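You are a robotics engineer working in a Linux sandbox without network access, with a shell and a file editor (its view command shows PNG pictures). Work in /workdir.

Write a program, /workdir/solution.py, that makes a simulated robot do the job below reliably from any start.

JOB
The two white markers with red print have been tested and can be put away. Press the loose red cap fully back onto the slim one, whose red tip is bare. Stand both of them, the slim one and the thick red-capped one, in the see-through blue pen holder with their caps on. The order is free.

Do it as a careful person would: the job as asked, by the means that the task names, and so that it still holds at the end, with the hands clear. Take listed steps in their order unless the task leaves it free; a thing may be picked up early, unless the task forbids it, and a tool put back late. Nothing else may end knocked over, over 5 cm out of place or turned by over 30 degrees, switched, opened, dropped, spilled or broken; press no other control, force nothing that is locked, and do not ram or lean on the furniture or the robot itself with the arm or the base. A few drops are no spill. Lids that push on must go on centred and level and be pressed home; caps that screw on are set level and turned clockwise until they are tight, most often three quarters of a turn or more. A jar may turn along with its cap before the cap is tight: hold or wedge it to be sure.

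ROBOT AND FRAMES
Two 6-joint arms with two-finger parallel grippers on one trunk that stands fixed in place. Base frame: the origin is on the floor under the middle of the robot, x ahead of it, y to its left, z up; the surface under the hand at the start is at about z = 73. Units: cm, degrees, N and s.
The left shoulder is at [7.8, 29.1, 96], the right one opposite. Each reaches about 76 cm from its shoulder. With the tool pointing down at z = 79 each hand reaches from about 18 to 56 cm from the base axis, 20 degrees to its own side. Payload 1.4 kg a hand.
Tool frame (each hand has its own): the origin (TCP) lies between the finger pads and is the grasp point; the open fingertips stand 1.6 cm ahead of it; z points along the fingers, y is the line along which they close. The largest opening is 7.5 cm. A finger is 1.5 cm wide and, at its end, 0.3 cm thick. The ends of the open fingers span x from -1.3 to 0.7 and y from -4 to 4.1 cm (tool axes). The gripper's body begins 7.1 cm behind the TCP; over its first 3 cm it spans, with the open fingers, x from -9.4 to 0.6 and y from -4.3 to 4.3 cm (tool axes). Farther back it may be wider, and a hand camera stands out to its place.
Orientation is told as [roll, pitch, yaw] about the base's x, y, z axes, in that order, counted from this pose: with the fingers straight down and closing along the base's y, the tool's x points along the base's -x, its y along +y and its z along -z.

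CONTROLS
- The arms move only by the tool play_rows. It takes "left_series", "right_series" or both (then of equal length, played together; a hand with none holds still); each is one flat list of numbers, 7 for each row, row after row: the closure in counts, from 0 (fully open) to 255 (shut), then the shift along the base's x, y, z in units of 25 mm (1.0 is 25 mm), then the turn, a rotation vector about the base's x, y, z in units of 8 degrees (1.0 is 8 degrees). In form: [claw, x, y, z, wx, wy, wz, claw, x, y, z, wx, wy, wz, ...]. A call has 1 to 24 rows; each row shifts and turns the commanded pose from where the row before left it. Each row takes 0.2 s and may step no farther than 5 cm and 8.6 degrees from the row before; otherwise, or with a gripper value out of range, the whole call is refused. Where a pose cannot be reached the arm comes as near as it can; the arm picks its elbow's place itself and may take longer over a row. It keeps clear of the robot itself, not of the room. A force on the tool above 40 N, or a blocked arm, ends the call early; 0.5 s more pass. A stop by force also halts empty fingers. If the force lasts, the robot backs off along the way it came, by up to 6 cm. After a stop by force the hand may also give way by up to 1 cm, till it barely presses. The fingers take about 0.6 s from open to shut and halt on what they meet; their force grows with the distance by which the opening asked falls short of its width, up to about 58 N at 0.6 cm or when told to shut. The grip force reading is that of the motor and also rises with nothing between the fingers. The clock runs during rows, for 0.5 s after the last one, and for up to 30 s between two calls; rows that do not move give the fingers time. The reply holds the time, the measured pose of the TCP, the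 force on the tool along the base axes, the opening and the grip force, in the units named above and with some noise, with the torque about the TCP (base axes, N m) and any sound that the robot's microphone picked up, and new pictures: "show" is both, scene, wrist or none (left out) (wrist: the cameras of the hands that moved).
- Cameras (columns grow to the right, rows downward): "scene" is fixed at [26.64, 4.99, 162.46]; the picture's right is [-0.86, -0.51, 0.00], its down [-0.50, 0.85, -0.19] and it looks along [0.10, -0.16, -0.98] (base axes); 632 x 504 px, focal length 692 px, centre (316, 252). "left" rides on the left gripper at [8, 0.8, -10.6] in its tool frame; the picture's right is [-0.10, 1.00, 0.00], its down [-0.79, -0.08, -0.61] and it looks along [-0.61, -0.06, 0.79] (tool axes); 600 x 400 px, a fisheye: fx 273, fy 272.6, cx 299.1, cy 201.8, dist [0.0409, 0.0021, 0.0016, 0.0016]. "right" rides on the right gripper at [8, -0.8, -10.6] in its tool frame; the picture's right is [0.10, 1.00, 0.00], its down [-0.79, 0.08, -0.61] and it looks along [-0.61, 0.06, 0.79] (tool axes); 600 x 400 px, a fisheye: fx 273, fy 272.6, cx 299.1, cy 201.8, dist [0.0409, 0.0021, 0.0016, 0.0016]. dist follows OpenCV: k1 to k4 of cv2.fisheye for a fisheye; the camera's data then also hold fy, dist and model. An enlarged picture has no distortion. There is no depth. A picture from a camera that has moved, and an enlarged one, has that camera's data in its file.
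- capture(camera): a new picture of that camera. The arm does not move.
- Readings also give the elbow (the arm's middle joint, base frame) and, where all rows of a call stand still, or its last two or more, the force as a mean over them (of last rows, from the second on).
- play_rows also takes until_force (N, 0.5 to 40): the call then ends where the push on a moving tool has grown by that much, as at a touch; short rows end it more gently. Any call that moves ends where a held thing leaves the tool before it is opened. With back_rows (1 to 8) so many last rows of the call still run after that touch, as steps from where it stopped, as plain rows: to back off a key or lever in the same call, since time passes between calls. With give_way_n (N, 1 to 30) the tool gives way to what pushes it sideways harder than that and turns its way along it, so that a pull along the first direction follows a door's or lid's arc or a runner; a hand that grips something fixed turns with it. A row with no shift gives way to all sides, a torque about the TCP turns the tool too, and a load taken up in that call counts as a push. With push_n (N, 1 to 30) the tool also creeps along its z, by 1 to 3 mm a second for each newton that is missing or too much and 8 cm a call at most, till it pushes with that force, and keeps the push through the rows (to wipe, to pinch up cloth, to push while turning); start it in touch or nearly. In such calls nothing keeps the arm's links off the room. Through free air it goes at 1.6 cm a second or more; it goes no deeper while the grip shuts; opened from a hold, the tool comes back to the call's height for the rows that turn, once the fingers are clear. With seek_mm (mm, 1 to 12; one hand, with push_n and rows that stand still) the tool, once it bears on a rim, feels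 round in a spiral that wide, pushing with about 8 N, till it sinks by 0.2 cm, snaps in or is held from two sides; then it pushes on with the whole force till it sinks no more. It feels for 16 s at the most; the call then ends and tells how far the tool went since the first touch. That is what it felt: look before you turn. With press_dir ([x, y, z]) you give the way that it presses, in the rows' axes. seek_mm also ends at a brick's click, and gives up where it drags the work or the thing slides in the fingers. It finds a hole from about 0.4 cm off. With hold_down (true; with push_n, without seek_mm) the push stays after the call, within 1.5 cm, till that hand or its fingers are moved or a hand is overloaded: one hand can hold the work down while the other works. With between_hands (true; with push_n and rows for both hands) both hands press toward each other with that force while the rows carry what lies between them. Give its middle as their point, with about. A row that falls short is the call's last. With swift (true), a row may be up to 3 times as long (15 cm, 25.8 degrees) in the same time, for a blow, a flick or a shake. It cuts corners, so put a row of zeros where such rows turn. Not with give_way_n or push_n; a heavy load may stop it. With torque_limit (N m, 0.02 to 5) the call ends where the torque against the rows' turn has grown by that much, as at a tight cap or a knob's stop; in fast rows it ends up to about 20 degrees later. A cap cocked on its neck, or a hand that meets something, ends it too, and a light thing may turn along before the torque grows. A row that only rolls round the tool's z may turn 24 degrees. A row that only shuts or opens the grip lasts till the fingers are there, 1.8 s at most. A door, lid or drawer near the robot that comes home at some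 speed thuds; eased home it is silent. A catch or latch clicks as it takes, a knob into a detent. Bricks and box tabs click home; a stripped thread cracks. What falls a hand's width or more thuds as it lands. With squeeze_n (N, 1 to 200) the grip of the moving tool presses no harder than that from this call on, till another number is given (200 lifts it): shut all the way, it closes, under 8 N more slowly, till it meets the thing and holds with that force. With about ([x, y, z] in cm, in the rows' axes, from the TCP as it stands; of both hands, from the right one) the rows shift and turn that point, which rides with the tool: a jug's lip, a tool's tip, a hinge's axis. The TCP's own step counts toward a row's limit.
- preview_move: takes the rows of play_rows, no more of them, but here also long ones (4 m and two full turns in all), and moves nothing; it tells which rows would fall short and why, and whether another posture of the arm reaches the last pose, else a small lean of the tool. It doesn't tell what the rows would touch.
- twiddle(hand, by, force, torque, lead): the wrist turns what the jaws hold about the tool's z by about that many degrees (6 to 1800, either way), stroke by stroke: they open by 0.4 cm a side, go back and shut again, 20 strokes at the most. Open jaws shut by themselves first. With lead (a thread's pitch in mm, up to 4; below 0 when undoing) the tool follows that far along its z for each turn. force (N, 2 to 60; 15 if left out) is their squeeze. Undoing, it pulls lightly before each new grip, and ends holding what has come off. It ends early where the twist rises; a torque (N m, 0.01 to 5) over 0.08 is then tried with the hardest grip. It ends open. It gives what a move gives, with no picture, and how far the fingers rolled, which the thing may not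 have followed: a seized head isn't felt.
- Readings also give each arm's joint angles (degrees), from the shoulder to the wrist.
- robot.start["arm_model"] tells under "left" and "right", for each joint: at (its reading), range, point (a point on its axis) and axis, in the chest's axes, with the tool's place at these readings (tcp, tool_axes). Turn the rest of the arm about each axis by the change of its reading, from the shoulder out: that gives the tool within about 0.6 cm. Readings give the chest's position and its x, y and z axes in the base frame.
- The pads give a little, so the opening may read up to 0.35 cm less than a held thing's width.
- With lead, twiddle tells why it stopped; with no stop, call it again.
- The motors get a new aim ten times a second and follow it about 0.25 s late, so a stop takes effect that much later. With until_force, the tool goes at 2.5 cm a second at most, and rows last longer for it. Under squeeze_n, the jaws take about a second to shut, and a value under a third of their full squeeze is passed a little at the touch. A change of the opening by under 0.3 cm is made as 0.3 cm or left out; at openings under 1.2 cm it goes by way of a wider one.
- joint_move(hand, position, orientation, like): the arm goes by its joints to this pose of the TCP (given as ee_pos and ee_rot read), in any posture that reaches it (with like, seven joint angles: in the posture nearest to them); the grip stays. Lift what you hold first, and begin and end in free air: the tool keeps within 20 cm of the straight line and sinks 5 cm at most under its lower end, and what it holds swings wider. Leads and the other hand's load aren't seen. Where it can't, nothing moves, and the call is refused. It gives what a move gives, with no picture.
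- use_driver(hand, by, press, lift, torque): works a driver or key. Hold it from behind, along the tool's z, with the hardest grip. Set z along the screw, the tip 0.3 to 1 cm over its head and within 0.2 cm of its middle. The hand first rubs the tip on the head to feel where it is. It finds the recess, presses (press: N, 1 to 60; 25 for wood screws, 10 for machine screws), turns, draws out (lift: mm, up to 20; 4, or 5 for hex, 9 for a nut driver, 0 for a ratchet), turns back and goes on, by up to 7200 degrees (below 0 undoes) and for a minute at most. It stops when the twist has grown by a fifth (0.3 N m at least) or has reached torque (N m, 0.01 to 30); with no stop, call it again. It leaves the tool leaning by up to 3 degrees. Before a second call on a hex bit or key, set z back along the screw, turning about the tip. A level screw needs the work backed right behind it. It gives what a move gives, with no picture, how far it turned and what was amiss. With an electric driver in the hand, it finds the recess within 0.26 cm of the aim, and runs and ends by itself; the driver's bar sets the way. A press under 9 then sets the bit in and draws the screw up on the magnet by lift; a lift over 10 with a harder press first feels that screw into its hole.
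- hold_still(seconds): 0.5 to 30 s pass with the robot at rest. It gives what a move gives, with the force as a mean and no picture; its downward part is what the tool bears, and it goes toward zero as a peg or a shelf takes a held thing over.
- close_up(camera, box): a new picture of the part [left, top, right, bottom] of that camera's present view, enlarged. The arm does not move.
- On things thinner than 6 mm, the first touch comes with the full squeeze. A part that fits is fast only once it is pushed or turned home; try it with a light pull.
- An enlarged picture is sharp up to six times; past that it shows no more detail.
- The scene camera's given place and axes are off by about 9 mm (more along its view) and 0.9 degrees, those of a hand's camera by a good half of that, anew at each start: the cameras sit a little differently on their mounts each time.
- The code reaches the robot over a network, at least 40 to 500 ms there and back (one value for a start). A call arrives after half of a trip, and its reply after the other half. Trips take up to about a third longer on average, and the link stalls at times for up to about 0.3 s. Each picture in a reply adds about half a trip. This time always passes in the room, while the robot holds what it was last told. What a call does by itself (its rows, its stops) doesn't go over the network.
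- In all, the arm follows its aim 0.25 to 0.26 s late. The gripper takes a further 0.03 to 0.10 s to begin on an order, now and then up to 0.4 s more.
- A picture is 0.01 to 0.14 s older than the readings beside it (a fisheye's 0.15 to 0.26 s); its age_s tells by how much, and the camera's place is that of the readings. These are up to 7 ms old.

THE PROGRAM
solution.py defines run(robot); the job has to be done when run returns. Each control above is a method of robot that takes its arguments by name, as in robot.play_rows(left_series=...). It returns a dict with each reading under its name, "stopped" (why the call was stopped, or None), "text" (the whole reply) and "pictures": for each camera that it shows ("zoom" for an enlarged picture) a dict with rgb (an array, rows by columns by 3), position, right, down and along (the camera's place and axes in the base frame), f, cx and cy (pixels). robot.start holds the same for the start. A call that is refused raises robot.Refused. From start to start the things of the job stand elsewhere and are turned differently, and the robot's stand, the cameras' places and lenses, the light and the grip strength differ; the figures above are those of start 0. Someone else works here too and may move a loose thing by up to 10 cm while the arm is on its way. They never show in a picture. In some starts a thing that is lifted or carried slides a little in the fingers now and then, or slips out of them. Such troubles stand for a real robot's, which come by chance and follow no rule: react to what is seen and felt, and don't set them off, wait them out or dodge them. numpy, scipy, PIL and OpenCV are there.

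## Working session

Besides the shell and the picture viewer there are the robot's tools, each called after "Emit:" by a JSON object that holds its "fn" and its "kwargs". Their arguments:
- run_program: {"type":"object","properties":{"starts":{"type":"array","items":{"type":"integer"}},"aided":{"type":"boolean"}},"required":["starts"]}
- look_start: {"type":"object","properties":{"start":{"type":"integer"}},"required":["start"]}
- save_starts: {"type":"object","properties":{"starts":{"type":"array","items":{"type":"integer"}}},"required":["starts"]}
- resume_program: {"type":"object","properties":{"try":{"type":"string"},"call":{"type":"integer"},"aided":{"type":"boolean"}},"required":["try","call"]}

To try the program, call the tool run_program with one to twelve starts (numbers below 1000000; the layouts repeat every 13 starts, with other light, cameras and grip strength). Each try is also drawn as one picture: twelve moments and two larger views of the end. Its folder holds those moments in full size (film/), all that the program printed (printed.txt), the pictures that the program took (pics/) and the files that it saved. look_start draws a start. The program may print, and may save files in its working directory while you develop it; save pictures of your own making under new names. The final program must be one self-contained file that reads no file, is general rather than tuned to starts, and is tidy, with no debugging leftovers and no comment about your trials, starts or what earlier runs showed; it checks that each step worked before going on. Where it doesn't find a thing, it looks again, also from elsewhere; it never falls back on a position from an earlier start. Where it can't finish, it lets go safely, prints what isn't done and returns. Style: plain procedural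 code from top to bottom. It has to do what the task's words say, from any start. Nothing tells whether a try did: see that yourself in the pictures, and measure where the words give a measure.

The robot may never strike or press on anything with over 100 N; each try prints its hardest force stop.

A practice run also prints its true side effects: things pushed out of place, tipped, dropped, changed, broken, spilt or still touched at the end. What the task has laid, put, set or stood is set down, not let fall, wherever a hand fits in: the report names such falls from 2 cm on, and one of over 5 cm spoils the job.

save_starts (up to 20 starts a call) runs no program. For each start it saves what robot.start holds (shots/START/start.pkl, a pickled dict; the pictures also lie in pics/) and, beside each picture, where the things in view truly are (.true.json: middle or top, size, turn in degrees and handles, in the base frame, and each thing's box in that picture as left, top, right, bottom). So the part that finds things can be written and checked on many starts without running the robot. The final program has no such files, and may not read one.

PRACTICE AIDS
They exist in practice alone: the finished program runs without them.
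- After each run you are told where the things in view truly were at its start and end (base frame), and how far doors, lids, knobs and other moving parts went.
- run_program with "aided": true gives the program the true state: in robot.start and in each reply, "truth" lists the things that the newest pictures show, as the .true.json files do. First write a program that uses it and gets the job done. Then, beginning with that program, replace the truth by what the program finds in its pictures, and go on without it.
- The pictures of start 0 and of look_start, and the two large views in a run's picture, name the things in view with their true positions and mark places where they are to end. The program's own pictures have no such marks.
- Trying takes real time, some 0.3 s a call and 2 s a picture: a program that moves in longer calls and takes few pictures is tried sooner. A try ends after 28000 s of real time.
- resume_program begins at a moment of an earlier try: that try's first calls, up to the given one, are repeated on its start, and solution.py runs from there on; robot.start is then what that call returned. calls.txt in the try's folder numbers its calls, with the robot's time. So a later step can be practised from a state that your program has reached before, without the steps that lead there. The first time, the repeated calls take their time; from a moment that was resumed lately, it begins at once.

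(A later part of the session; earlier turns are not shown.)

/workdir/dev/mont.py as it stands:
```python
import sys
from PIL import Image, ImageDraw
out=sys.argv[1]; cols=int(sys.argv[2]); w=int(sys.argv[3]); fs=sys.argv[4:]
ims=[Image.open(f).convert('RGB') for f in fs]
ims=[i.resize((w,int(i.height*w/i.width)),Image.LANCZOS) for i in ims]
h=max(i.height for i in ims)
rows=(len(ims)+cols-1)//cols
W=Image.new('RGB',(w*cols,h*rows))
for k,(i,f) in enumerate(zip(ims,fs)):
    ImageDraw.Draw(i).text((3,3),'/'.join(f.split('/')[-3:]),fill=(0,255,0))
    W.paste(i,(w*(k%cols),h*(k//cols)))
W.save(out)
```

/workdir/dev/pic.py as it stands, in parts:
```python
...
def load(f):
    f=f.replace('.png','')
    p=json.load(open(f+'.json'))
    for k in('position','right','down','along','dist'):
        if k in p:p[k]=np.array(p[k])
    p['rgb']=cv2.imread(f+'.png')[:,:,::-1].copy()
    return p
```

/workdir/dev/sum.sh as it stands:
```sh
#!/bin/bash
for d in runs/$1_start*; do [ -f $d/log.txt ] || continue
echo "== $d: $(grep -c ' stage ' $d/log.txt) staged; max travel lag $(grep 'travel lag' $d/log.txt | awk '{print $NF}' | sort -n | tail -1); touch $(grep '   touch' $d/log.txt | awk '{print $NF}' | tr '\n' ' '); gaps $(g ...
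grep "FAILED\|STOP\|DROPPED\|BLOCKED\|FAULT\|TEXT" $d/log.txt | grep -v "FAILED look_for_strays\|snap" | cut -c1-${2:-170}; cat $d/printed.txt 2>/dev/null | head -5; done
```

```bash
cd /workdir; dev/sum.sh 034; grep -h "SURVEY\|find" runs/034_start718/log.txt | cut -c1-200 | tail -32; ls runs/034_start718/pics | head -12
```

```text
== runs/034_start715: 0 staged; max travel lag 0.82; touch -0.1 0.29 ; gaps 1.54 1.6 1.25 1.12 1.41 ; off 0.08 0.2 0.12 ; sights 8; part 1 1 1 ; seat 0.69 9.17 
== runs/034_start716: 3 staged; max travel lag 0.77; touch -0.02 0.58 -1.3 0.33 -0.01 ; gaps 1.53 1.52 1.61 1.26 1.03 1.13 1.13 1.34 ; off 0.08 0.08 0.06 ; sights 11; part 1 1 ; seat 0.75 9.28 
[173|130] STOP stopped in row 15 (right hand): the held thing left the tool; the commanded pose is now the measured one
[173|130] TEXT [heard: thud, stopped in row 15 (right hand): the held thing left the tool; the commanded pose is now the measured one]
[173|130] DROPPED right
[176|134] FAILED cap_marker ()
== runs/034_start717: 1 staged; max travel lag 0.96; touch 0.65 -0.06 -0.17 ; gaps 1.51 1.6 1.28 1.15 1.13 1.37 ; off 0.09 0.1 0.11 ; sights 10; part 1 1 ; seat 0.73 9.28 
== runs/034_start718: 12 staged; max travel lag 0.97; touch 0.38 ; gaps 1.51 1.65 4.0 4.06 4.06 4.0 4.06 4.06 4.0 4.0 4.06 4.0 4.0 4.0 ; off 0.04 ; sights 0; part 1 ; seat 
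[100|78] FAILED cap_marker ()
[116|88] FAILED cap_marker ()
[128|97] FAILED cap_marker ()
[137|105] FAILED cap_marker ()
[154|117] FAILED cap_marker ()
[166|126] FAILED cap_marker ()
[180|141] FAILED cap_marker ()
[194|152] FAILED cap_marker ()
[210|162] FAILED cap_marker ()
[220|172] FAILED cap_marker ()
[234|183] FAILED cap_marker ()
[246|192] FAILED cap_marker ()
Not done: the cap is not on the slim marker.
Not done: the slim marker does not stand in the holder.
== runs/034_start719: 1 staged; max travel lag 0.97; touch 0.39 0.08 0.02 ; gaps 1.5 1.61 1.26 1.15 1.15 1.29 ; off 0.09 0.04 0.08 ; sights 7; part 1 1 1 ; seat 0.85 9.23 
== runs/034_start720: 0 staged; max travel lag 0.83; touch 0.36 0.14 ; gaps 1.52 1.63 1.26 1.15 1.29 ; off 0.09 0.15 0.12 ; sights 6; part 1 1 ; seat 0.87 9.22 
== runs/034_start722: 0 staged; max travel lag 1.02; touch 0.57 -0.2 ; gaps 1.5 1.67 1.3 1.14 1.25 ; off 0.18 0.12 0.03 ; sights 7; part 1 1 ; seat 0.83 9.24 
== runs/034_start723: 1 staged; max travel lag 0.69; touch 0.39 0.03 0.31 ; gaps 1.52 1.6 1.29 1.13 1.13 1.4 ; off 0.11 0.04 0.12 ; sights 9; part 1 1 ; seat 0.65 9.19 
== runs/034_start724: 0 staged; max travel lag 0.83; touch -0.17 0.1 ; gaps 1.52 1.62 1.26 1.13 1.38 ; off 0.06 0.19 0.11 ; sights 5; part 1 1 ; seat 0.67 9.27 
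== runs/034_start725: 1 staged; max travel lag 0.7; touch 0.26 0.13 0.09 ; gaps 1.53 1.6 1.28 1.15 1.13 1.39 ; off 0.08 0.24 0.14 ; sights 6; part 1 1 ; seat 0.66 9.23 
== runs/034_start726: 2 staged; max travel lag 0.69; touch 0.33 0.57 0.19 0.44 ; gaps 1.52 1.52 1.76 1.29 1.13 1.13 1.4 ; off 0.09 0.1 0.07 ; sights 10; part 1 1 ; seat 0.68 9.19 
== runs/034_start727: 1 staged; max travel lag 0.88; touch 0.44 0.1 0.09 ; gaps 1.54 1.63 1.24 1.15 1.15 1.27 ; off 0.14 0.18 0.17 ; sights 5; part 1 1 ; seat 0.84 9.15 
[140|109]    find scene rough 0.75 bare mid [ 39.97 -11.33  73.65] axis [-0.04 -1.    0.  ] score 0.88
[140|110]    find scene rough 0.89 cap mid [28.76 -2.96 73.66] axis [-0.99 -0.13  0.  ] score 0.96
[140|110] SURVEY [50.38 -4.49 83.9 ] [bare mid [ 39.97 -11.33  73.65] axis [-0.04 -1.    0.  ] score 0.88, cap mid [28.76 -2.96 73.66] axis [-0.99 -0.13  0.  ] score 0.96]
[154|120]    find scene rough 0.75 bare mid [ 39.97 -11.33  73.65] axis [-0.04 -1.    0.  ] score 0.87
[154|121]    find scene rough 0.88 cap mid [28.76 -2.96 73.66] axis [-0.99 -0.13  0.  ] score 0.96
[154|121] SURVEY [50.38 -4.49 83.9 ] [bare mid [ 39.97 -11.33  73.65] axis [-0.04 -1.    0.  ] score 0.87, cap mid [28.76 -2.96 73.66] axis [-0.99 -0.13  0.  ] score 0.96]
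[166|129]    find scene rough 0.74 bare mid [ 39.97 -11.33  73.65] axis [-0.04 -1.    0.  ] score 0.88
[166|130]    find scene rough 0.88 cap mid [28.76 -2.96 73.66] axis [-0.99 -0.13  0.  ] score 0.96
[166|131]    find scene rough 0.22 thick mid [ 53.37 -13.69  73.85] axis [ 0.66 -0.75  0.  ] score 0.23
[166|131] SURVEY [50.38 -4.49 83.9 ] [bare mid [ 39.97 -11.33  73.65] axis [-0.04 -1.    0.  ] score 0.88, cap mid [28.76 -2.96 73.66] axis [-0.99 -0.13  0.  ] score 0.96]
[166|134]    find scene rough 0.75 bare mid [ 39.97 -11.33  73.65] axis [-0.04 -1.    0.  ] score 0.88
[166|135]    find scene rough 0.88 cap mid [28.76 -2.96 73.66] axis [-0.99 -0.13  0.  ] score 0.96
[166|135] SURVEY [50.38 -4.49 83.9 ] [bare mid [ 39.97 -11.33  73.65] axis [-0.04 -1.    0.  ] score 0.88, cap mid [28.76 -2.96 73.66] axis [-0.99 -0.13  0.  ] score 0.96]
[184|145]    find scene rough 0.74 bare mid [ 39.97 -11.33  73.65] axis [-0.04 -1.    0.  ] score 0.88
[184|146]    find scene rough 0.88 cap mid [28.76 -2.96 73.66] axis [-0.99 -0.13  0.  ] score 0.96
[184|146] SURVEY [50.38 -4.49 83.9 ] [bare mid [ 39.97 -11.33  73.65] axis [-0.04 -1.    0.  ] score 0.88, cap mid [28.76 -2.96 73.66] axis [-0.99 -0.13  0.  ] score 0.96]
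[198|156]    find scene rough 0.74 bare mid [ 39.97 -11.33  73.65] axis [-0.04 -1.    0.  ] score 0.88
[198|157]    find scene rough 0.88 cap mid [28.76 -2.96 73.66] axis [0.99 0.13 0.  ] score 0.96
[198|157] SURVEY [50.38 -4.49 83.9 ] [bare mid [ 39.97 -11.33  73.65] axis [-0.04 -1.    0.  ] score 0.88, cap mid [28.76 -2.96 73.66] axis [0.99 0.13 0.  ] score 0.96]
[210|165]    find scene rough 0.74 bare mid [ 39.97 -11.33  73.65] axis [-0.04 -1.    0.  ] score 0.88
[210|166]    find scene rough 0.88 cap mid [28.76 -2.96 73.66] axis [-0.99 -0.13  0.  ] score 0.96
[210|166] SURVEY [50.37 -4.49 83.9 ] [bare mid [ 39.97 -11.33  73.65] axis [-0.04 -1.    0.  ] score 0.88, cap mid [28.76 -2.96 73.66] axis [-0.99 -0.13  0.  ] score 0.96]
[223|176]    find scene rough 0.75 bare mid [ 39.97 -11.33  73.65] axis [-0.04 -1.    0.  ] score 0.88
[223|177]    find scene rough 0.88 cap mid [28.76 -2.96 73.66] axis [-0.99 -0.13  0.  ] score 0.96
[223|177] SURVEY [50.38 -4.49 83.9 ] [bare mid [ 39.97 -11.33  73.65] axis [-0.04 -1.    0.  ] score 0.88, cap mid [28.76 -2.96 73.66] axis [-0.99 -0.13  0.  ] score 0.96]
[237|187]    find scene rough 0.75 bare mid [ 39.97 -11.33  73.65] axis [-0.04 -1.    0.  ] score 0.88
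[237|188]    find scene rough 0.89 cap mid [28.76 -2.96 73.66] axis [-0.99 -0.13  0.  ] score 0.96
[237|188] SURVEY [50.38 -4.49 83.9 ] [bare mid [ 39.97 -11.33  73.65] axis [-0.04 -1.    0.  ] score 0.88, cap mid [28.76 -2.96 73.66] axis [-0.99 -0.13  0.  ] score 0.96]
[249|196]    find scene rough 0.75 bare mid [ 39.97 -11.33  73.65] axis [-0.04 -1.    0.  ] score 0.87
[249|197]    find scene rough 0.88 cap mid [28.76 -2.96 73.66] axis [-0.99 -0.13  0.  ] score 0.96
[249|198]    find scene rough 0.22 thick mid [ 53.37 -13.7   73.85] axis [ 0.66 -0.75  0.  ] score 0.23
[249|198] SURVEY [50.38 -4.49 83.9 ] [bare mid [ 39.97 -11.33  73.65] axis [-0.04 -1.    0.  ] score 0.87, cap mid [28.76 -2.96 73.66] axis [-0.99 -0.13  0.  ] score 0.96]
000_left.json
000_left.png
000_right.json
000_right.png
000_scene.json
000_scene.png
003_scene.json
003_scene.png
004_zoom.json
004_zoom.png
005_zoom.json
005_zoom.png
```

```bash
cd /workdir && grep -n "cap" runs/034_start718/log.txt | grep -v steer | head -14 | cut -c1-220; ls runs/034_start718/*cap.jpg | head -5; python3 dev/mont.py /tmp/m.png 3 420 $(ls runs/034_start718/*cap.jpg | head -5) runs/034_start718/pics/000_scene.png
```

```text
12:[4|7]    find scene rough 0.89 cap mid [28.76 -2.96 73.66] axis [-0.99 -0.13  0.  ] score 0.96
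13:[4|7] SURVEY [50.37 -4.49 83.9 ] [thick mid [39.96  4.99 73.85] axis [-0.02 -1.    0.  ] score 0.94, bare mid [ 39.97 -11.33  73.65] axis [-0.04 -1.    0.  ] score 0.90, cap mid [28.76 -2.96 73.66] axis [-0.99 -0.13  
53:[50|39]    find scene rough 0.87 cap mid [28.76 -2.96 73.66] axis [-0.99 -0.13  0.  ] score 0.96
54:[50|39] SURVEY [50.37 -4.49 83.9 ] [bare mid [ 39.97 -11.33  73.65] axis [-0.04 -1.    0.  ] score 0.90, cap mid [28.76 -2.96 73.66] axis [-0.99 -0.13  0.  ] score 0.96]
100:[90|72]    find scene rough 0.88 cap mid [28.76 -2.96 73.66] axis [-0.99 -0.13  0.  ] score 0.96
101:[90|72] SURVEY [50.38 -4.49 83.9 ] [bare mid [ 39.97 -11.33  73.65] axis [-0.04 -1.    0.  ] score 0.88, cap mid [28.76 -2.96 73.66] axis [-0.99 -0.13  0.  ] score 0.96]
102:[90|72] take cap None easy 0.5
103:[90|72] stage cap ((0.49), right, {name: cap, foot: ([-2.38,  0.  ,  0.44]), axis: ([0.97, 0.  , 0.26]), score: 1.0}, ([-0.13,  0.99,  0.  ]))
106:[95|74]    pick cap mid [29.15 -2.67 73.69] axis [-0.98 -0.18  0.  ] score 0.47 at [29.17 -3.04 81.96] aside 0
108:[97|76]    pick cap mid [29.45 -2.59 74.02] axis [-0.99 -0.17  0.  ] score 0.37 at [29.02 -2.65 77.74] aside 0
111:[100|78] FAILED cap_marker ()
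117:[104|83]    find scene rough 0.88 cap mid [28.76 -2.96 73.66] axis [-0.99 -0.13  0.  ] score 0.96
118:[104|83] SURVEY [50.38 -4.49 83.9 ] [bare mid [ 39.97 -11.33  73.65] axis [-0.04 -1.    0.  ] score 0.88, cap mid [28.76 -2.96 73.66] axis [-0.99 -0.13  0.  ] score 0.96]
119:[104|83] take cap None easy 0.5
runs/034_start718/fit_004_cap.jpg
runs/034_start718/fit_016_cap.jpg
runs/034_start718/fit_030_cap.jpg
runs/034_start718/fit_031_cap.jpg
runs/034_start718/fit_032_cap.jpg
```

View /tmp/m.png

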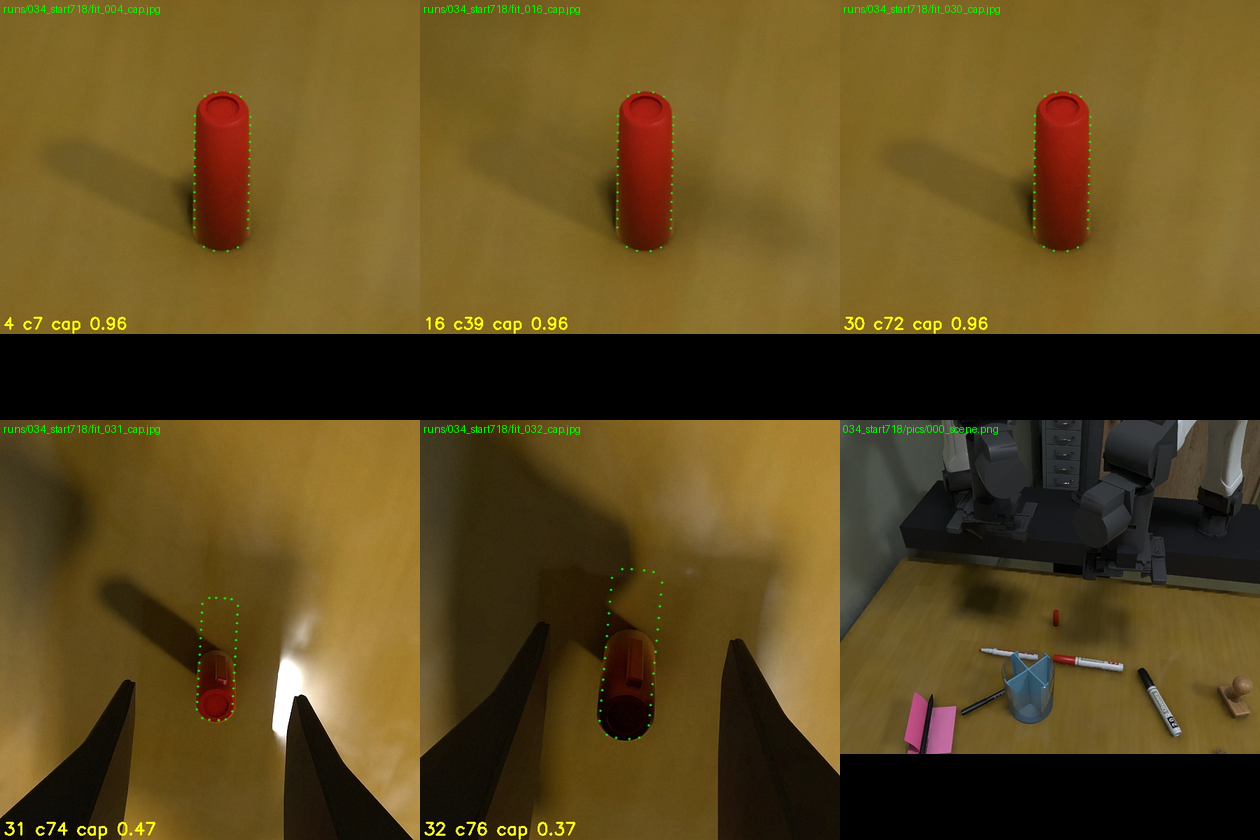

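Emit:
{"fn": "save_starts", "kwargs": {"starts": [1001,1002,1003,1004,1005,1006,1008,1009,1010,1011,1012,1013,1014,1015,1016,1017,1018,1019,1021,1022]}}

```text
shots/1001: start.pkl, pics/000_scene.true.json, pics/000_right.true.json, pics/000_left.true.json
shots/1002: start.pkl, pics/000_scene.true.json, pics/000_right.true.json, pics/000_left.true.json
shots/1003: start.pkl, pics/000_scene.true.json, pics/000_right.true.json, pics/000_left.true.json
shots/1004: start.pkl, pics/000_scene.true.json, pics/000_right.true.json, pics/000_left.true.json
shots/1005: start.pkl, pics/000_scene.true.json, pics/000_right.true.json, pics/000_left.true.json
shots/1006: start.pkl, pics/000_scene.true.json, pics/000_right.true.json, pics/000_left.true.json
shots/1008: start.pkl, pics/000_scene.true.json, pics/000_right.true.json, pics/000_left.true.json
shots/1009: start.pkl, pics/000_scene.true.json, pics/000_right.true.json, pics/000_left.true.json
shots/1010: start.pkl, pics/000_scene.true.json, pics/000_right.true.json, pics/000_left.true.json
shots/1011: start.pkl, pics/000_scene.true.json, pics/000_right.true.json, pics/000_left.true.json
shots/1012: start.pkl, pics/000_scene.true.json, pics/000_right.true.json, pics/000_left.true.json
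shots/1013: start.pkl, pics/000_scene.true.json, pics/000_right.true.json, pics/000_left.true.json
shots/1014: start.pkl, pics/000_scene.true.json, pics/000_right.true.json, pics/000_left.true.json
shots/1015: start.pkl, pics/000_scene.true.json, pics/000_right.true.json, pics/000_left.true.json
shots/1016: start.pkl, pics/000_scene.true.json, pics/000_right.true.json, pics/000_left.true.json
shots/1017: start.pkl, pics/000_scene.true.json, pics/000_right.true.json, pics/000_left.true.json
shots/1018: start.pkl, pics/000_scene.true.json, pics/000_right.true.json, pics/000_left.true.json
shots/1019: start.pkl, pics/000_scene.true.json, pics/000_right.true.json, pics/000_left.true.json
shots/1021: start.pkl, pics/000_scene.true.json, pics/000_right.true.json, pics/000_left.true.json
shots/1022: start.pkl, pics/000_scene.true.json, pics/000_right.true.json, pics/000_left.true.json
```

```bash
cd /workdir && python3 - <<'E'
import glob,json,re,numpy as np
seen={}
for f in glob.glob('runs/*/pics/000_scene.json')+glob.glob('shots/*/pics/000_scene.json'):
    n=int(re.search(r'(?:start|shots/)(\d+)',f).group(1))
    if n in seen: continue
    j=json.load(open(f)); p=np.array(j['position']); d=np.array([40,-3,73])-p
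    seen[n]=(np.degrees(np.arctan2(-d[2],np.hypot(d[0],d[1]))),np.degrees(np.arctan2(d[1],d[0])),np.linalg.norm(d),j['f'],p)
print(len(seen))
for n,v in sorted(seen.items(),key=lambda kv:kv[1][0])[:45]: print(n,n%13,'el %.0f az %.0f d %.0f f %.0f'%v[:4],np.round(v[4]))
E
```

```text
112
718 3 el 53 az -171 d 78 f 574 [ 87.   5. 135.]
1003 2 el 64 az -21 d 94 f 597 [  2.  11. 157.]
502 8 el 65 az -65 d 103 f 692 [ 22.  37. 166.]
106 2 el 65 az -25 d 93 f 611 [  5.  13. 158.]
1002 1 el 65 az -64 d 101 f 692 [ 22.  35. 165.]
1018 4 el 66 az -73 d 102 f 692 [ 28.  37. 166.]
1017 3 el 66 az -31 d 93 f 692 [  8.  16. 158.]
2 2 el 67 az -20 d 93 f 587 [  5.  10. 159.]
725 10 el 69 az -46 d 103 f 692 [ 14.  24. 169.]
601 3 el 70 az 13 d 93 f 630 [  8. -10. 160.]
717 2 el 70 az -25 d 93 f 581 [ 11.  10. 160.]
104 0 el 70 az 140 d 124 f 692 [ 72. -30. 190.]
107 3 el 70 az 14 d 93 f 624 [ 10. -10. 160.]
602 4 el 71 az 128 d 90 f 671 [ 58. -27. 158.]
1013 12 el 71 az -28 d 101 f 692 [ 10.  13. 168.]
600 2 el 71 az -39 d 92 f 692 [ 17.  16. 161.]
208 0 el 71 az -28 d 100 f 600 [ 12.  12. 168.]
727 12 el 71 az -10 d 124 f 692 [  1.   4. 190.]
1010 9 el 71 az -2 d 92 f 548 [ 11.  -2. 160.]
1005 4 el 71 az 140 d 125 f 692 [ 70. -29. 191.]
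411 8 el 72 az 113 d 89 f 692 [ 51. -29. 157.]
608 10 el 72 az -42 d 104 f 612 [ 16.  19. 172.]
14 1 el 72 az -119 d 99 f 692 [ 55.  24. 167.]
722 7 el 72 az -147 d 124 f 692 [ 72.  18. 191.]
105 1 el 72 az -178 d 89 f 573 [ 67.  -2. 157.]
405 2 el 72 az 6 d 92 f 636 [ 12.  -6. 161.]
203 8 el 72 az -15 d 100 f 631 [ 11.   5. 168.]
724 9 el 72 az -139 d 96 f 691 [ 62.  16. 165.]
5 5 el 73 az 145 d 89 f 652 [ 62. -19. 158.]
723 8 el 73 az 117 d 88 f 686 [ 52. -26. 157.]
505 11 el 73 az -42 d 102 f 579 [ 18.  17. 171.]
9 9 el 73 az -88 d 101 f 692 [ 39.  26. 169.]
610 12 el 73 az -55 d 100 f 438 [ 24.  20. 169.]
1011 10 el 73 az -126 d 102 f 692 [ 57.  21. 171.]
3 3 el 73 az -12 d 93 f 535 [ 14.   2. 162.]
306 7 el 74 az -169 d 88 f 549 [ 64.   2. 157.]
205 10 el 74 az 168 d 87 f 560 [ 64.  -8. 157.]
503 9 el 74 az 7 d 92 f 558 [ 15.  -6. 161.]
303 4 el 74 az 137 d 90 f 680 [ 58. -20. 160.]
1019 5 el 75 az -113 d 88 f 692 [ 49.  19. 158.]
204 9 el 75 az 148 d 88 f 637 [ 60. -16. 158.]
200 5 el 75 az -27 d 89 f 659 [ 19.   8. 159.]
501 7 el 75 az -6 d 91 f 550 [ 16.  -1. 161.]
400 10 el 75 az -14 d 102 f 578 [ 15.   3. 172.]
719 4 el 75 az 21 d 90 f 611 [ 19. -11. 160.]
```

```bash
cd /workdir && grep -n "" runs/034_start716/log.txt | sed -n '/take bare/,/FAILED/p' | head -40 | cut -c1-230; ls runs/034_start716/ | grep bare | head -20
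```

```text
155:[152|115] take bare ((2.82), right, {name: bare, foot: ([-7.35,  0.  ,  3.57]), axis: ([ 0.94,  0.  , -0.34]), score: 1.0}, ([-0.99, -0.  , -0.12])) easy 0.7
156:[152|115] stage bare ((0.70), right, {name: bare, foot: ([7.46, 0.  , 3.82]), axis: ([-0.94,  0.  , -0.34]), score: 1.0}, ([1., 0., 0.]))
157:[152|115] travel right [49.56 -8.36 81.69] rows 13 spare 0.3
158:[155|116]    travel lag 0.64
159:[155|117]    pick bare mid [50.11 -6.06 75.13] axis [-0.08 -1.    0.01] score 0.72 at [49.7  -8.68 82.23] aside 1.5
160:[157|118]       steer r by [ 0.25  0.67 -3.05] off [0.12 0.25 0.2 ] 0.5 lag [-0.3   0.04 -0.79] w [0.  1.4 0.5 0.1 1.  0. ] Fz 1.0
161:[157|119]    pick bare mid [50.35 -5.97 75.18] axis [-0.09 -1.    0.01] score 0.50 at [50.07 -7.76 79.38] aside 1.5
162:[159|120]       steer r by [ 0.09 -0.16 -1.65] off [-0.08  0.12 -0.06] 0.2 lag [-0.24 -0.1  -0.73] w [0.1 1.4 0.4 0.  1.1 0. ] Fz 1.8
163:[160|121]       steer r by [ 0.08 -0.12 -0.4 ] off [-0.11 -0.03 -0.13] 0.5 lag [-0.14 -0.07 -0.6 ] w [0.1 1.1 0.  0.4 1.3 0. ] Fz 3.0
164:[161|122]       steer r by [ 0.11  0.03 -0.4 ] off [-0.02  0.03 -0.02] 0.3 lag [-0.15 -0.05 -0.58] w [0.  1.1 0.1 0.6 1.  0.1] Fz 2.1
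165:[162|123]       steer r by [ 0.02 -0.03 -0.4 ] off [0.09 0.14 0.17] 0.7 lag [-0.34  0.05 -0.58] w [0.  1.4 0.  0.  0.7 0.2] Fz 1.8
166:[163|124]       steer r by [-0.09 -0.14 -0.4 ] off [-0.06 -0.01 -0.11] 0.1 lag [-0.21 -0.12 -0.59] w [0.1 1.5 0.4 0.4 0.7 0.2] Fz 1.7
167:[164|125]       steer r by [ 0.06  0.01 -0.4 ] off [-0.18 -0.05 -0.15] 0.3 lag [ 0.12 -0.03 -0.41] w [0.1 1.4 0.7 0.4 0.8 0.2] Fz 1.2
168:[165|126]       steer r by [ 0.18  0.05 -0.4 ] off [-0.07 -0.05 -0.1 ] 0.5 lag [ 0.19  0.02 -0.31] w [0.1 1.1 0.2 1.1 0.8 0.3] Fz 1.3
169:[165|126]    touch -1.3
170:[166|127]    gap 1.03
171:[168|128]       steer r by [0.  0.  4.5] off [-0.3  -0.2  -0.37] 0.7 lag [0.45 0.19 0.91] w [0.  1.3 0.8 1.1 0.8 0.3] Fz -4.8
172:[168|129]    grip right {name: bare, foot: ([7.46, 0.  , 3.82]), axis: ([-0.94,  0.  , -0.34]), score: 1.0} -> {name: bare, foot: ([6.95, 0.28, 3.73]), axis: ([-0.94, -0.02, -0.33]), score: 0.40} gap 1.03
173:[168|129] put down 0.16
174:[168|129] travel right [ 44.37 -12.69  78.87] rows 32 spare 0.04
175:[173|130] STOP stopped in row 15 (right hand): the held thing left the tool; the commanded pose is now the measured one
176:[173|130] TEXT [heard: thud, stopped in row 15 (right hand): the held thing left the tool; the commanded pose is now the measured one]
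177:[173|130] DROPPED right
178:[173|130] travel right [ 25. -30.  95.] rows 11 spare 0.3
179:[176|131]    travel lag 0.48
180:[176|133]    holder {top: ([59.43, -0.54, 84.02]), spin: (112.15), score: 0.94, axis: ([-0.,  0.,  1.])}
181:[176|134]    find scene rough 0.82 bare mid [44.8  -8.49 73.65] axis [1. 0. 0.] score 0.96
182:[176|134] SURVEY [59.45 -0.55 83.9 ] [bare mid [44.8  -8.49 73.65] axis [1. 0. 0.] score 0.96]
183:[176|134] take bare None
184:[176|134] FAILED cap_marker ()
188:[176|137] take bare None easy 0.07
189:[176|137] stage bare ((0.07), right, {name: bare, foot: ([ 3.99,  0.  , -0.15]), axis: ([-0.97,  0.  ,  0.26]), score: 1.0}, ([-0.,  1.,  0.]))
190:[176|137] travel right [42.35 -8.5  81.54] rows 11 spare 0.3
191:[183|138]    travel lag 0.75
192:[183|139]    pick bare mid [ 44.39 -10.02  72.96] axis [ 1.   -0.09 -0.02] score 0.90 at [42.58 -8.49 82.25] aside 0
193:[185|140]       steer r by [-0.61 -1.3  -5.34] off [-0.22  0.1  -0.17] 0.6 lag [ 0.   -0.33 -0.51] w [0.9 1.1 0.2 0.1 0.  0. ] Fz 2.7
194:[185|141]    pick bare mid [ 44.87 -10.23  73.2 ] axis [ 0.99 -0.1  -0.06] score 0.78 at [41.75 -9.69 76.74] aside 0
195:[186|142]       steer r by [ 0.74 -0.31 -1.  ] off [-0.07 -0.26 -0.27] 0.8 lag [ 0.11 -0.04 -0.18] w [0.8 1.  0.7 0.5 0.5 0.5] Fz 1.1
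196:[188|143]       steer r by [0.07 0.26 0.27] off [-0.12  0.23  0.05] 0.3 lag [0.27 0.38 0.47] w [0.5 1.1 0.4 0.2 0.3 0.5] Fz -1.5
197:[189|144]       steer r by [ 0.12 -0.23 -0.05] off [ 0.02 -0.04  0.04] 0.2 lag [ 0.29 -0.06  0.27] w [0.5 1.1 0.6 0.5 0.1 0.5] Fz -0.4
fit_003_bare.jpg
fit_010_bare.jpg
fit_022_bare.jpg
fit_036_bare.jpg
fit_042_bare.jpg
fit_043_bare.jpg
fit_044_bare.jpg
fit_046_bare.jpg
fit_048_bare.jpg
fit_049_bare.jpg
fit_050_bare.jpg
fit_051_bare.jpg
fit_053_bare.jpg
fit_054_bare.jpg
fit_055_bare.jpg
fit_056_bare.jpg
fit_057_bare.jpg
fit_059_bare.jpg
fit_060_bare.jpg
fit_062_bare.jpg
```

Emit:
{"fn": "save_starts", "kwargs": {"starts": [1023,1024,1025,1026,1027,1028,1029,1030,1031,1032,1034,1035,1036,1037,1038,1039,1040,1041,1042,1043]}}

```text
shots/1023: start.pkl, pics/000_scene.true.json, pics/000_right.true.json, pics/000_left.true.json
shots/1024: start.pkl, pics/000_scene.true.json, pics/000_right.true.json, pics/000_left.true.json
shots/1025: start.pkl, pics/000_scene.true.json, pics/000_right.true.json, pics/000_left.true.json
shots/1026: start.pkl, pics/000_scene.true.json, pics/000_right.true.json, pics/000_left.true.json
shots/1027: start.pkl, pics/000_scene.true.json, pics/000_right.true.json, pics/000_left.true.json
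shots/1028: start.pkl, pics/000_scene.true.json, pics/000_right.true.json, pics/000_left.true.json
shots/1029: start.pkl, pics/000_scene.true.json, pics/000_right.true.json, pics/000_left.true.json
shots/1030: start.pkl, pics/000_scene.true.json, pics/000_right.true.json, pics/000_left.true.json
shots/1031: start.pkl, pics/000_scene.true.json, pics/000_right.true.json, pics/000_left.true.json
shots/1032: start.pkl, pics/000_scene.true.json, pics/000_right.true.json, pics/000_left.true.json
shots/1034: start.pkl, pics/000_scene.true.json, pics/000_right.true.json, pics/000_left.true.json
shots/1035: start.pkl, pics/000_scene.true.json, pics/000_right.true.json, pics/000_left.true.json
shots/1036: start.pkl, pics/000_scene.true.json, pics/000_right.true.json, pics/000_left.true.json
shots/1037: start.pkl, pics/000_scene.true.json, pics/000_right.true.json, pics/000_left.true.json
shots/1038: start.pkl, pics/000_scene.true.json, pics/000_right.true.json, pics/000_left.true.json
shots/1039: start.pkl, pics/000_scene.true.json, pics/000_right.true.json, pics/000_left.true.json
shots/1040: start.pkl, pics/000_scene.true.json, pics/000_right.true.json, pics/000_left.true.json
shots/1041: start.pkl, pics/000_scene.true.json, pics/000_right.true.json, pics/000_left.true.json
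shots/1042: start.pkl, pics/000_scene.true.json, pics/000_right.true.json, pics/000_left.true.json
shots/1043: start.pkl, pics/000_scene.true.json, pics/000_right.true.json, pics/000_left.true.json
```

```bash
cd /workdir && ls && wc -l src/*.py && cat build.sh && cat src/a_base.py src/dbg.py
```

```text
__pycache__
build.sh
dev
log.txt
pics
runs
shots
solution.py
src
src_bak1
src_before_ctx10
src_before_ctx11
src_before_ctx9
start0
  126 src/a_base.py
  364 src/b_vision.py
  377 src/c_motion.py
  160 src/d_look.py
   68 src/dbg.py
  223 src/e_plan.py
  444 src/f_job.py
   63 src/g_run.py
 1825 total
#!/bin/bash
cd /workdir; cat src/a_base.py src/dbg.py src/b_vision.py src/c_motion.py src/d_look.py src/e_plan.py src/f_job.py src/g_run.py $@ > solution.py; python3 -m py_compile solution.py && wc -l solution.py
"""Cap the slim red marker, then stand it and the thick red marker in the blue pen holder."""
import cv2
import numpy as np
from scipy.spatial.transform import Rotation

UP = np.array([0.0, 0.0, 1.0])
DOWN = np.diag([-1.0, 1.0, -1.0])
HANDS = ("left", "right")
LEFTWARD = {"left": 1, "right": -1}
JOINTS = [0, 1, 3, 4, 5, 6]
SLACK = np.array([0.4, 1.0, 0.9, 0.8, 0.4, 0.3])  # degrees of aim that friction takes from a joint that turns back
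STIFFNESS = np.array([80.0, 80.0, 80.0, 10.0, 10.0, 10.0])  # of the joints, N m per radian
DESK = 73.0
PLATE_EDGE, PLATE_TOP = 18.5, 85.0  # the plate that the arms stand on, with room to spare
RIGHT_LIMIT = -41.5  # the hands stay left of this, off the wall
HOLDER_RADIUS, RIM, HOLDER_FLOOR = 4.45, DESK + 10.9, DESK + 0.4
SPOKES, SPOKE_LENGTH = np.array([0.0, 90.0, 174.3, 264.7]), 4.2  # the top edges of the holder's dividers
CAP_LENGTH, CLIP = 4.3, 1.3  # the pocket clip begins this far from the cap's mouth
CLEAR, SHOULDER, NECK, NIB = 8.7, 9.3, 10.5, 12.7  # slim marker, cm from its butt; CLEAR is just past the fingers

# Round things as pieces (from, to, radius at from, radius at to, colour), butt or mouth first.
RED, PALE, EITHER = 0, 1, 2
SLIM_BODY = [(0.0, 0.45, 0.57, 0.57, PALE), (0.45, 8.7, 0.65, 0.65, EITHER), (8.7, SHOULDER, 0.65, 0.65, PALE)]
SHAPES = {
    "bare": SLIM_BODY + [(SHOULDER, 9.7, 0.47, 0.47, PALE), (9.7, 9.95, 0.52, 0.52, PALE), (9.95, NECK, 0.47, 0.47, PALE),
                         (NECK, 11.3, 0.47, 0.31, PALE), (11.3, 11.83, 0.31, 0.3, PALE), (11.83, NIB, 0.14, 0.1, RED)],
    "slim": SLIM_BODY + [(SHOULDER, SHOULDER + CAP_LENGTH, 0.69, 0.635, RED)],
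    "thick": [(0.0, 0.6, 0.77, 0.77, PALE), (0.6, 3.0, 0.84, 0.84, EITHER), (3.0, 9.4, 0.84, 0.84, PALE),
              (9.4, 13.85, 0.89, 0.825, RED)],
    "cap": [(0.0, CAP_LENGTH, 0.69, 0.635, RED)],
}
LENGTH = {name: pieces[-1][1] for name, pieces in SHAPES.items()}
RADIUS = {"bare": 0.65, "slim": 0.65, "thick": 0.85, "cap": 0.66}

# The edge of a fully open finger as the hand's camera sees it, in the tool frame.
FINGER = np.array([(0.85, 5.73, -4.81), (0.9, 4.32, -1.61), (0.88, 3.88, 1.03), (0.72, 3.68, 1.21),
                   (-0.25, 3.63, 1.04), (-1.99, 3.67, -0.86), (-4.0, 3.78, -3.32)])

# How well an outline has to fit a picture, from 0 to 1.
SURE, FOUND, SEEN, AS_EXPECTED, PARTLY_HIDDEN = 0.7, 0.6, 0.45, 0.3, 0.22

ROUNDS, TRIES = 2, 6  # through the whole job, and for each step in a round

state = {}


# ---------------------------------------------------------------- geometry

def unit(v):
    v = np.asarray(v, float)
    return v / (np.linalg.norm(v, axis=-1, keepdims=True) + 1e-12)


def turn(axis, degrees):
    return Rotation.from_rotvec(unit(axis) * np.radians(degrees)).as_matrix()


def turn_vector(R):
    return np.degrees(Rotation.from_matrix(R).as_rotvec())


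def heading(degrees):
    a = np.radians(degrees)
    return np.stack([np.cos(a), np.sin(a), np.zeros_like(a)], -1)


def azimuth(v):
    return float(np.degrees(np.arctan2(v[1], v[0])))


def angle(a, b):
    return float(np.degrees(np.arccos(np.clip(unit(a) @ unit(b), -1, 1))))


def across(v, axis):
    """The part of v that is square to the unit vector axis."""
    return v - axis * np.sum(v * axis, -1, keepdims=True)


def frame(axis, normal):
    """Columns: the axis, the normal made square to it, and the third direction."""
    normal = unit(across(np.asarray(normal, float), axis))
    return np.c_[axis, normal, np.cross(axis, normal)]


def aligning(a, b):
    """The least rotation that takes direction a to direction b."""
    return turn(np.cross(a, b) + 1e-12, angle(a, b))


def ramp(v, low, high):
    return np.clip((v - low) / (high - low), 0, 1)


def segment_distance(points, a, b):
    t = np.clip((points - a) @ (b - a) / ((b - a) @ (b - a) + 1e-9), 0, 1)
    return np.linalg.norm(points - a - t[..., None] * (b - a), axis=-1)


def make_thing(name, foot, axis, score=1.0):
    return {"name": name, "foot": np.array(foot, float), "axis": unit(axis), "score": score}


def along(thing, s):
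    return thing["foot"] + thing["axis"] * s


def middle(thing):
    return along(thing, LENGTH[thing["name"]] / 2)


def ends(thing):
    return [thing["foot"], along(thing, LENGTH[thing["name"]])]


def stands(thing):
    return abs(thing["axis"][2]) > 0.7


def to_base(thing, pose):
    return dict(thing, foot=pose[0] + pose[1] @ thing["foot"], axis=pose[1] @ thing["axis"])


def to_tool(thing, pose):
    return dict(thing, foot=pose[1].T @ (thing["foot"] - pose[0]), axis=pose[1].T @ thing["axis"])


np.set_printoptions(precision=2, suppress=True, linewidth=200)
import re
VERBOSE = [0]
FITDIR = [""]
def debug(*a):
    with open("log.txt" if not FITDIR[0] else "/dev/stdout", "a") as f:
        print(f"[{state['reply']['time']:.0f}|{state.get('calls', 0)}]", *[np.round(x, 2) if isinstance(x, (float, np.floating)) else re.sub(r"(\d\.\d\d)\d+", r"\1", re.sub(r"np.float64|array|'|\n *", "", str(x))) for x in a], file=f)
def debug_count(reply=None):
    state["calls"] = state.get("calls", 0) + 1
    if reply is not None:
        state["truth"] = reply.get("truth", [])
def debug_reply(hand, r):
    debug_count()
    if r["stopped"]:
        debug("STOP", r["stopped"])
    if state["calls"] == 1:
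        debug("KEYS", list(r))
    extra = [l for l in r["text"].split("\n") if not l.startswith(("time", "left_", "right_", "stops so far", "chest", "left joints", "right joints"))]
    if extra:
        debug("TEXT", extra)
    if VERBOSE[0]:
        p, R = hand_pose(hand); pc, Rc = state["aim"][hand]
        debug("   ", hand, p, "lag", p - pc, turn_vector(R @ Rc.T), "F", np.array(r[hand + "_ft_force"]), "gap", r[hand + "_finger_gap"])
def debug_verbose(v):
    VERBOSE[0] = v
def show(t):
    return t and f"{t['name']} mid {middle(t)} axis {t['axis']} score {t['score']:.2f}"
def debug_fit(view, things, tag):
    im = np.ascontiguousarray(view["rgb"][:, :, ::-1]).copy()
    im = np.clip(im.astype(float) * min(2.0, 130 / view["level"]), 0, 255).astype(np.uint8)
    for t in things:
        if "top" in t:
            pts = t["top"] + cross_marks() @ (aligning(UP, t["axis"]) @ turn(UP, t["spin"])).T
        else:
            pr = outline(t["name"], 0.3)
            c = t["foot"] + pr[:, :1] * t["axis"]; d = unit(c - view["position"]); n = unit(np.cross(t["axis"], d)); f = np.cross(t["axis"], n)
            away = np.where((pr[:, 5] > 0) | (pr[:, 3] * (d @ t["axis"]) > 0), 1, -1)
            pts = c + pr[:, 1:2] * (pr[:, 2:3] * n + (np.abs(pr[:, 3]) * away)[:, None] * f)
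        for u, v in project(view, pts):
            if abs(u) < 5000 and abs(v) < 5000:
                cv2.circle(im, (int(u * 16), int(v * 16)), 18, (0, 255, 0), -1, cv2.LINE_AA, 4)
    n = FITDIR[1] = FITDIR[1] + 1
    cv2.putText(im, f"{n} c{state.get('calls', 0)} " + tag + " " + " ".join(f"{t['score']:.2f}" for t in things), (5, im.shape[0] - 8), 0, 0.8, (0, 255, 255), 2)
    cv2.imwrite(f"{FITDIR[0]}fit_{n:03d}_{tag}.jpg", im)
FITDIR.append(0)
def debug_truth(*names):
    short = {"red ink permanent marker": "thick", "red ink slim permanent marker": "slim", "slim permanent marker cap": "cap", "pen holder": "holder"}
    out = [f"{short[t['name']]} {t['centre']} y{t['yaw']:.0f} t{t['tilt']}" for t in state.get("truth", []) if t["name"] in short and any(n in t["name"] for n in names) and "centre" in t and (t["centre"][0] < 58.5 or "cap" not in t["name"])]
    if out:
        debug("TRUTH", "; ".join(out))
def debug_save(tag, **more):
    import pickle
    keep = {k: v for k, v in state.items() if k not in ("robot", "view", "reply", "truth")}
    pickle.dump(dict(keep, **more), open(f"state_{state.get('calls', 0):03d}_{tag}.pkl", "wb"))

EDGES = [None]
def debug_edges(*a):
    EDGES[0] = a

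def debug_args(view, *a):
    import pickle
    if not FITDIR[0]:
        pickle.dump((np.array(view["position"]), float(view["cx"]), float(view["f"]), int(view["rgb"][::7, ::7].astype(int).sum()), a), open(f"arg_{FITDIR[1] + 1:03d}.pkl", "wb"))
def debug_steer(hand, pose, start):
    if VERBOSE[0] >= 0:
        p, R = hand_pose(hand)
        debug("      steer", hand[0], "by", pose[0] - start[0], "off", p - pose[0], round(float(np.linalg.norm(turn_vector(R @ pose[1].T))), 1), "lag", state["aim"][hand][0] - p, "w", np.round(np.diff(state["slack"][hand], axis=0)[0], 1), "Fz", state["reply"][hand + "_ft_force"][2])
```

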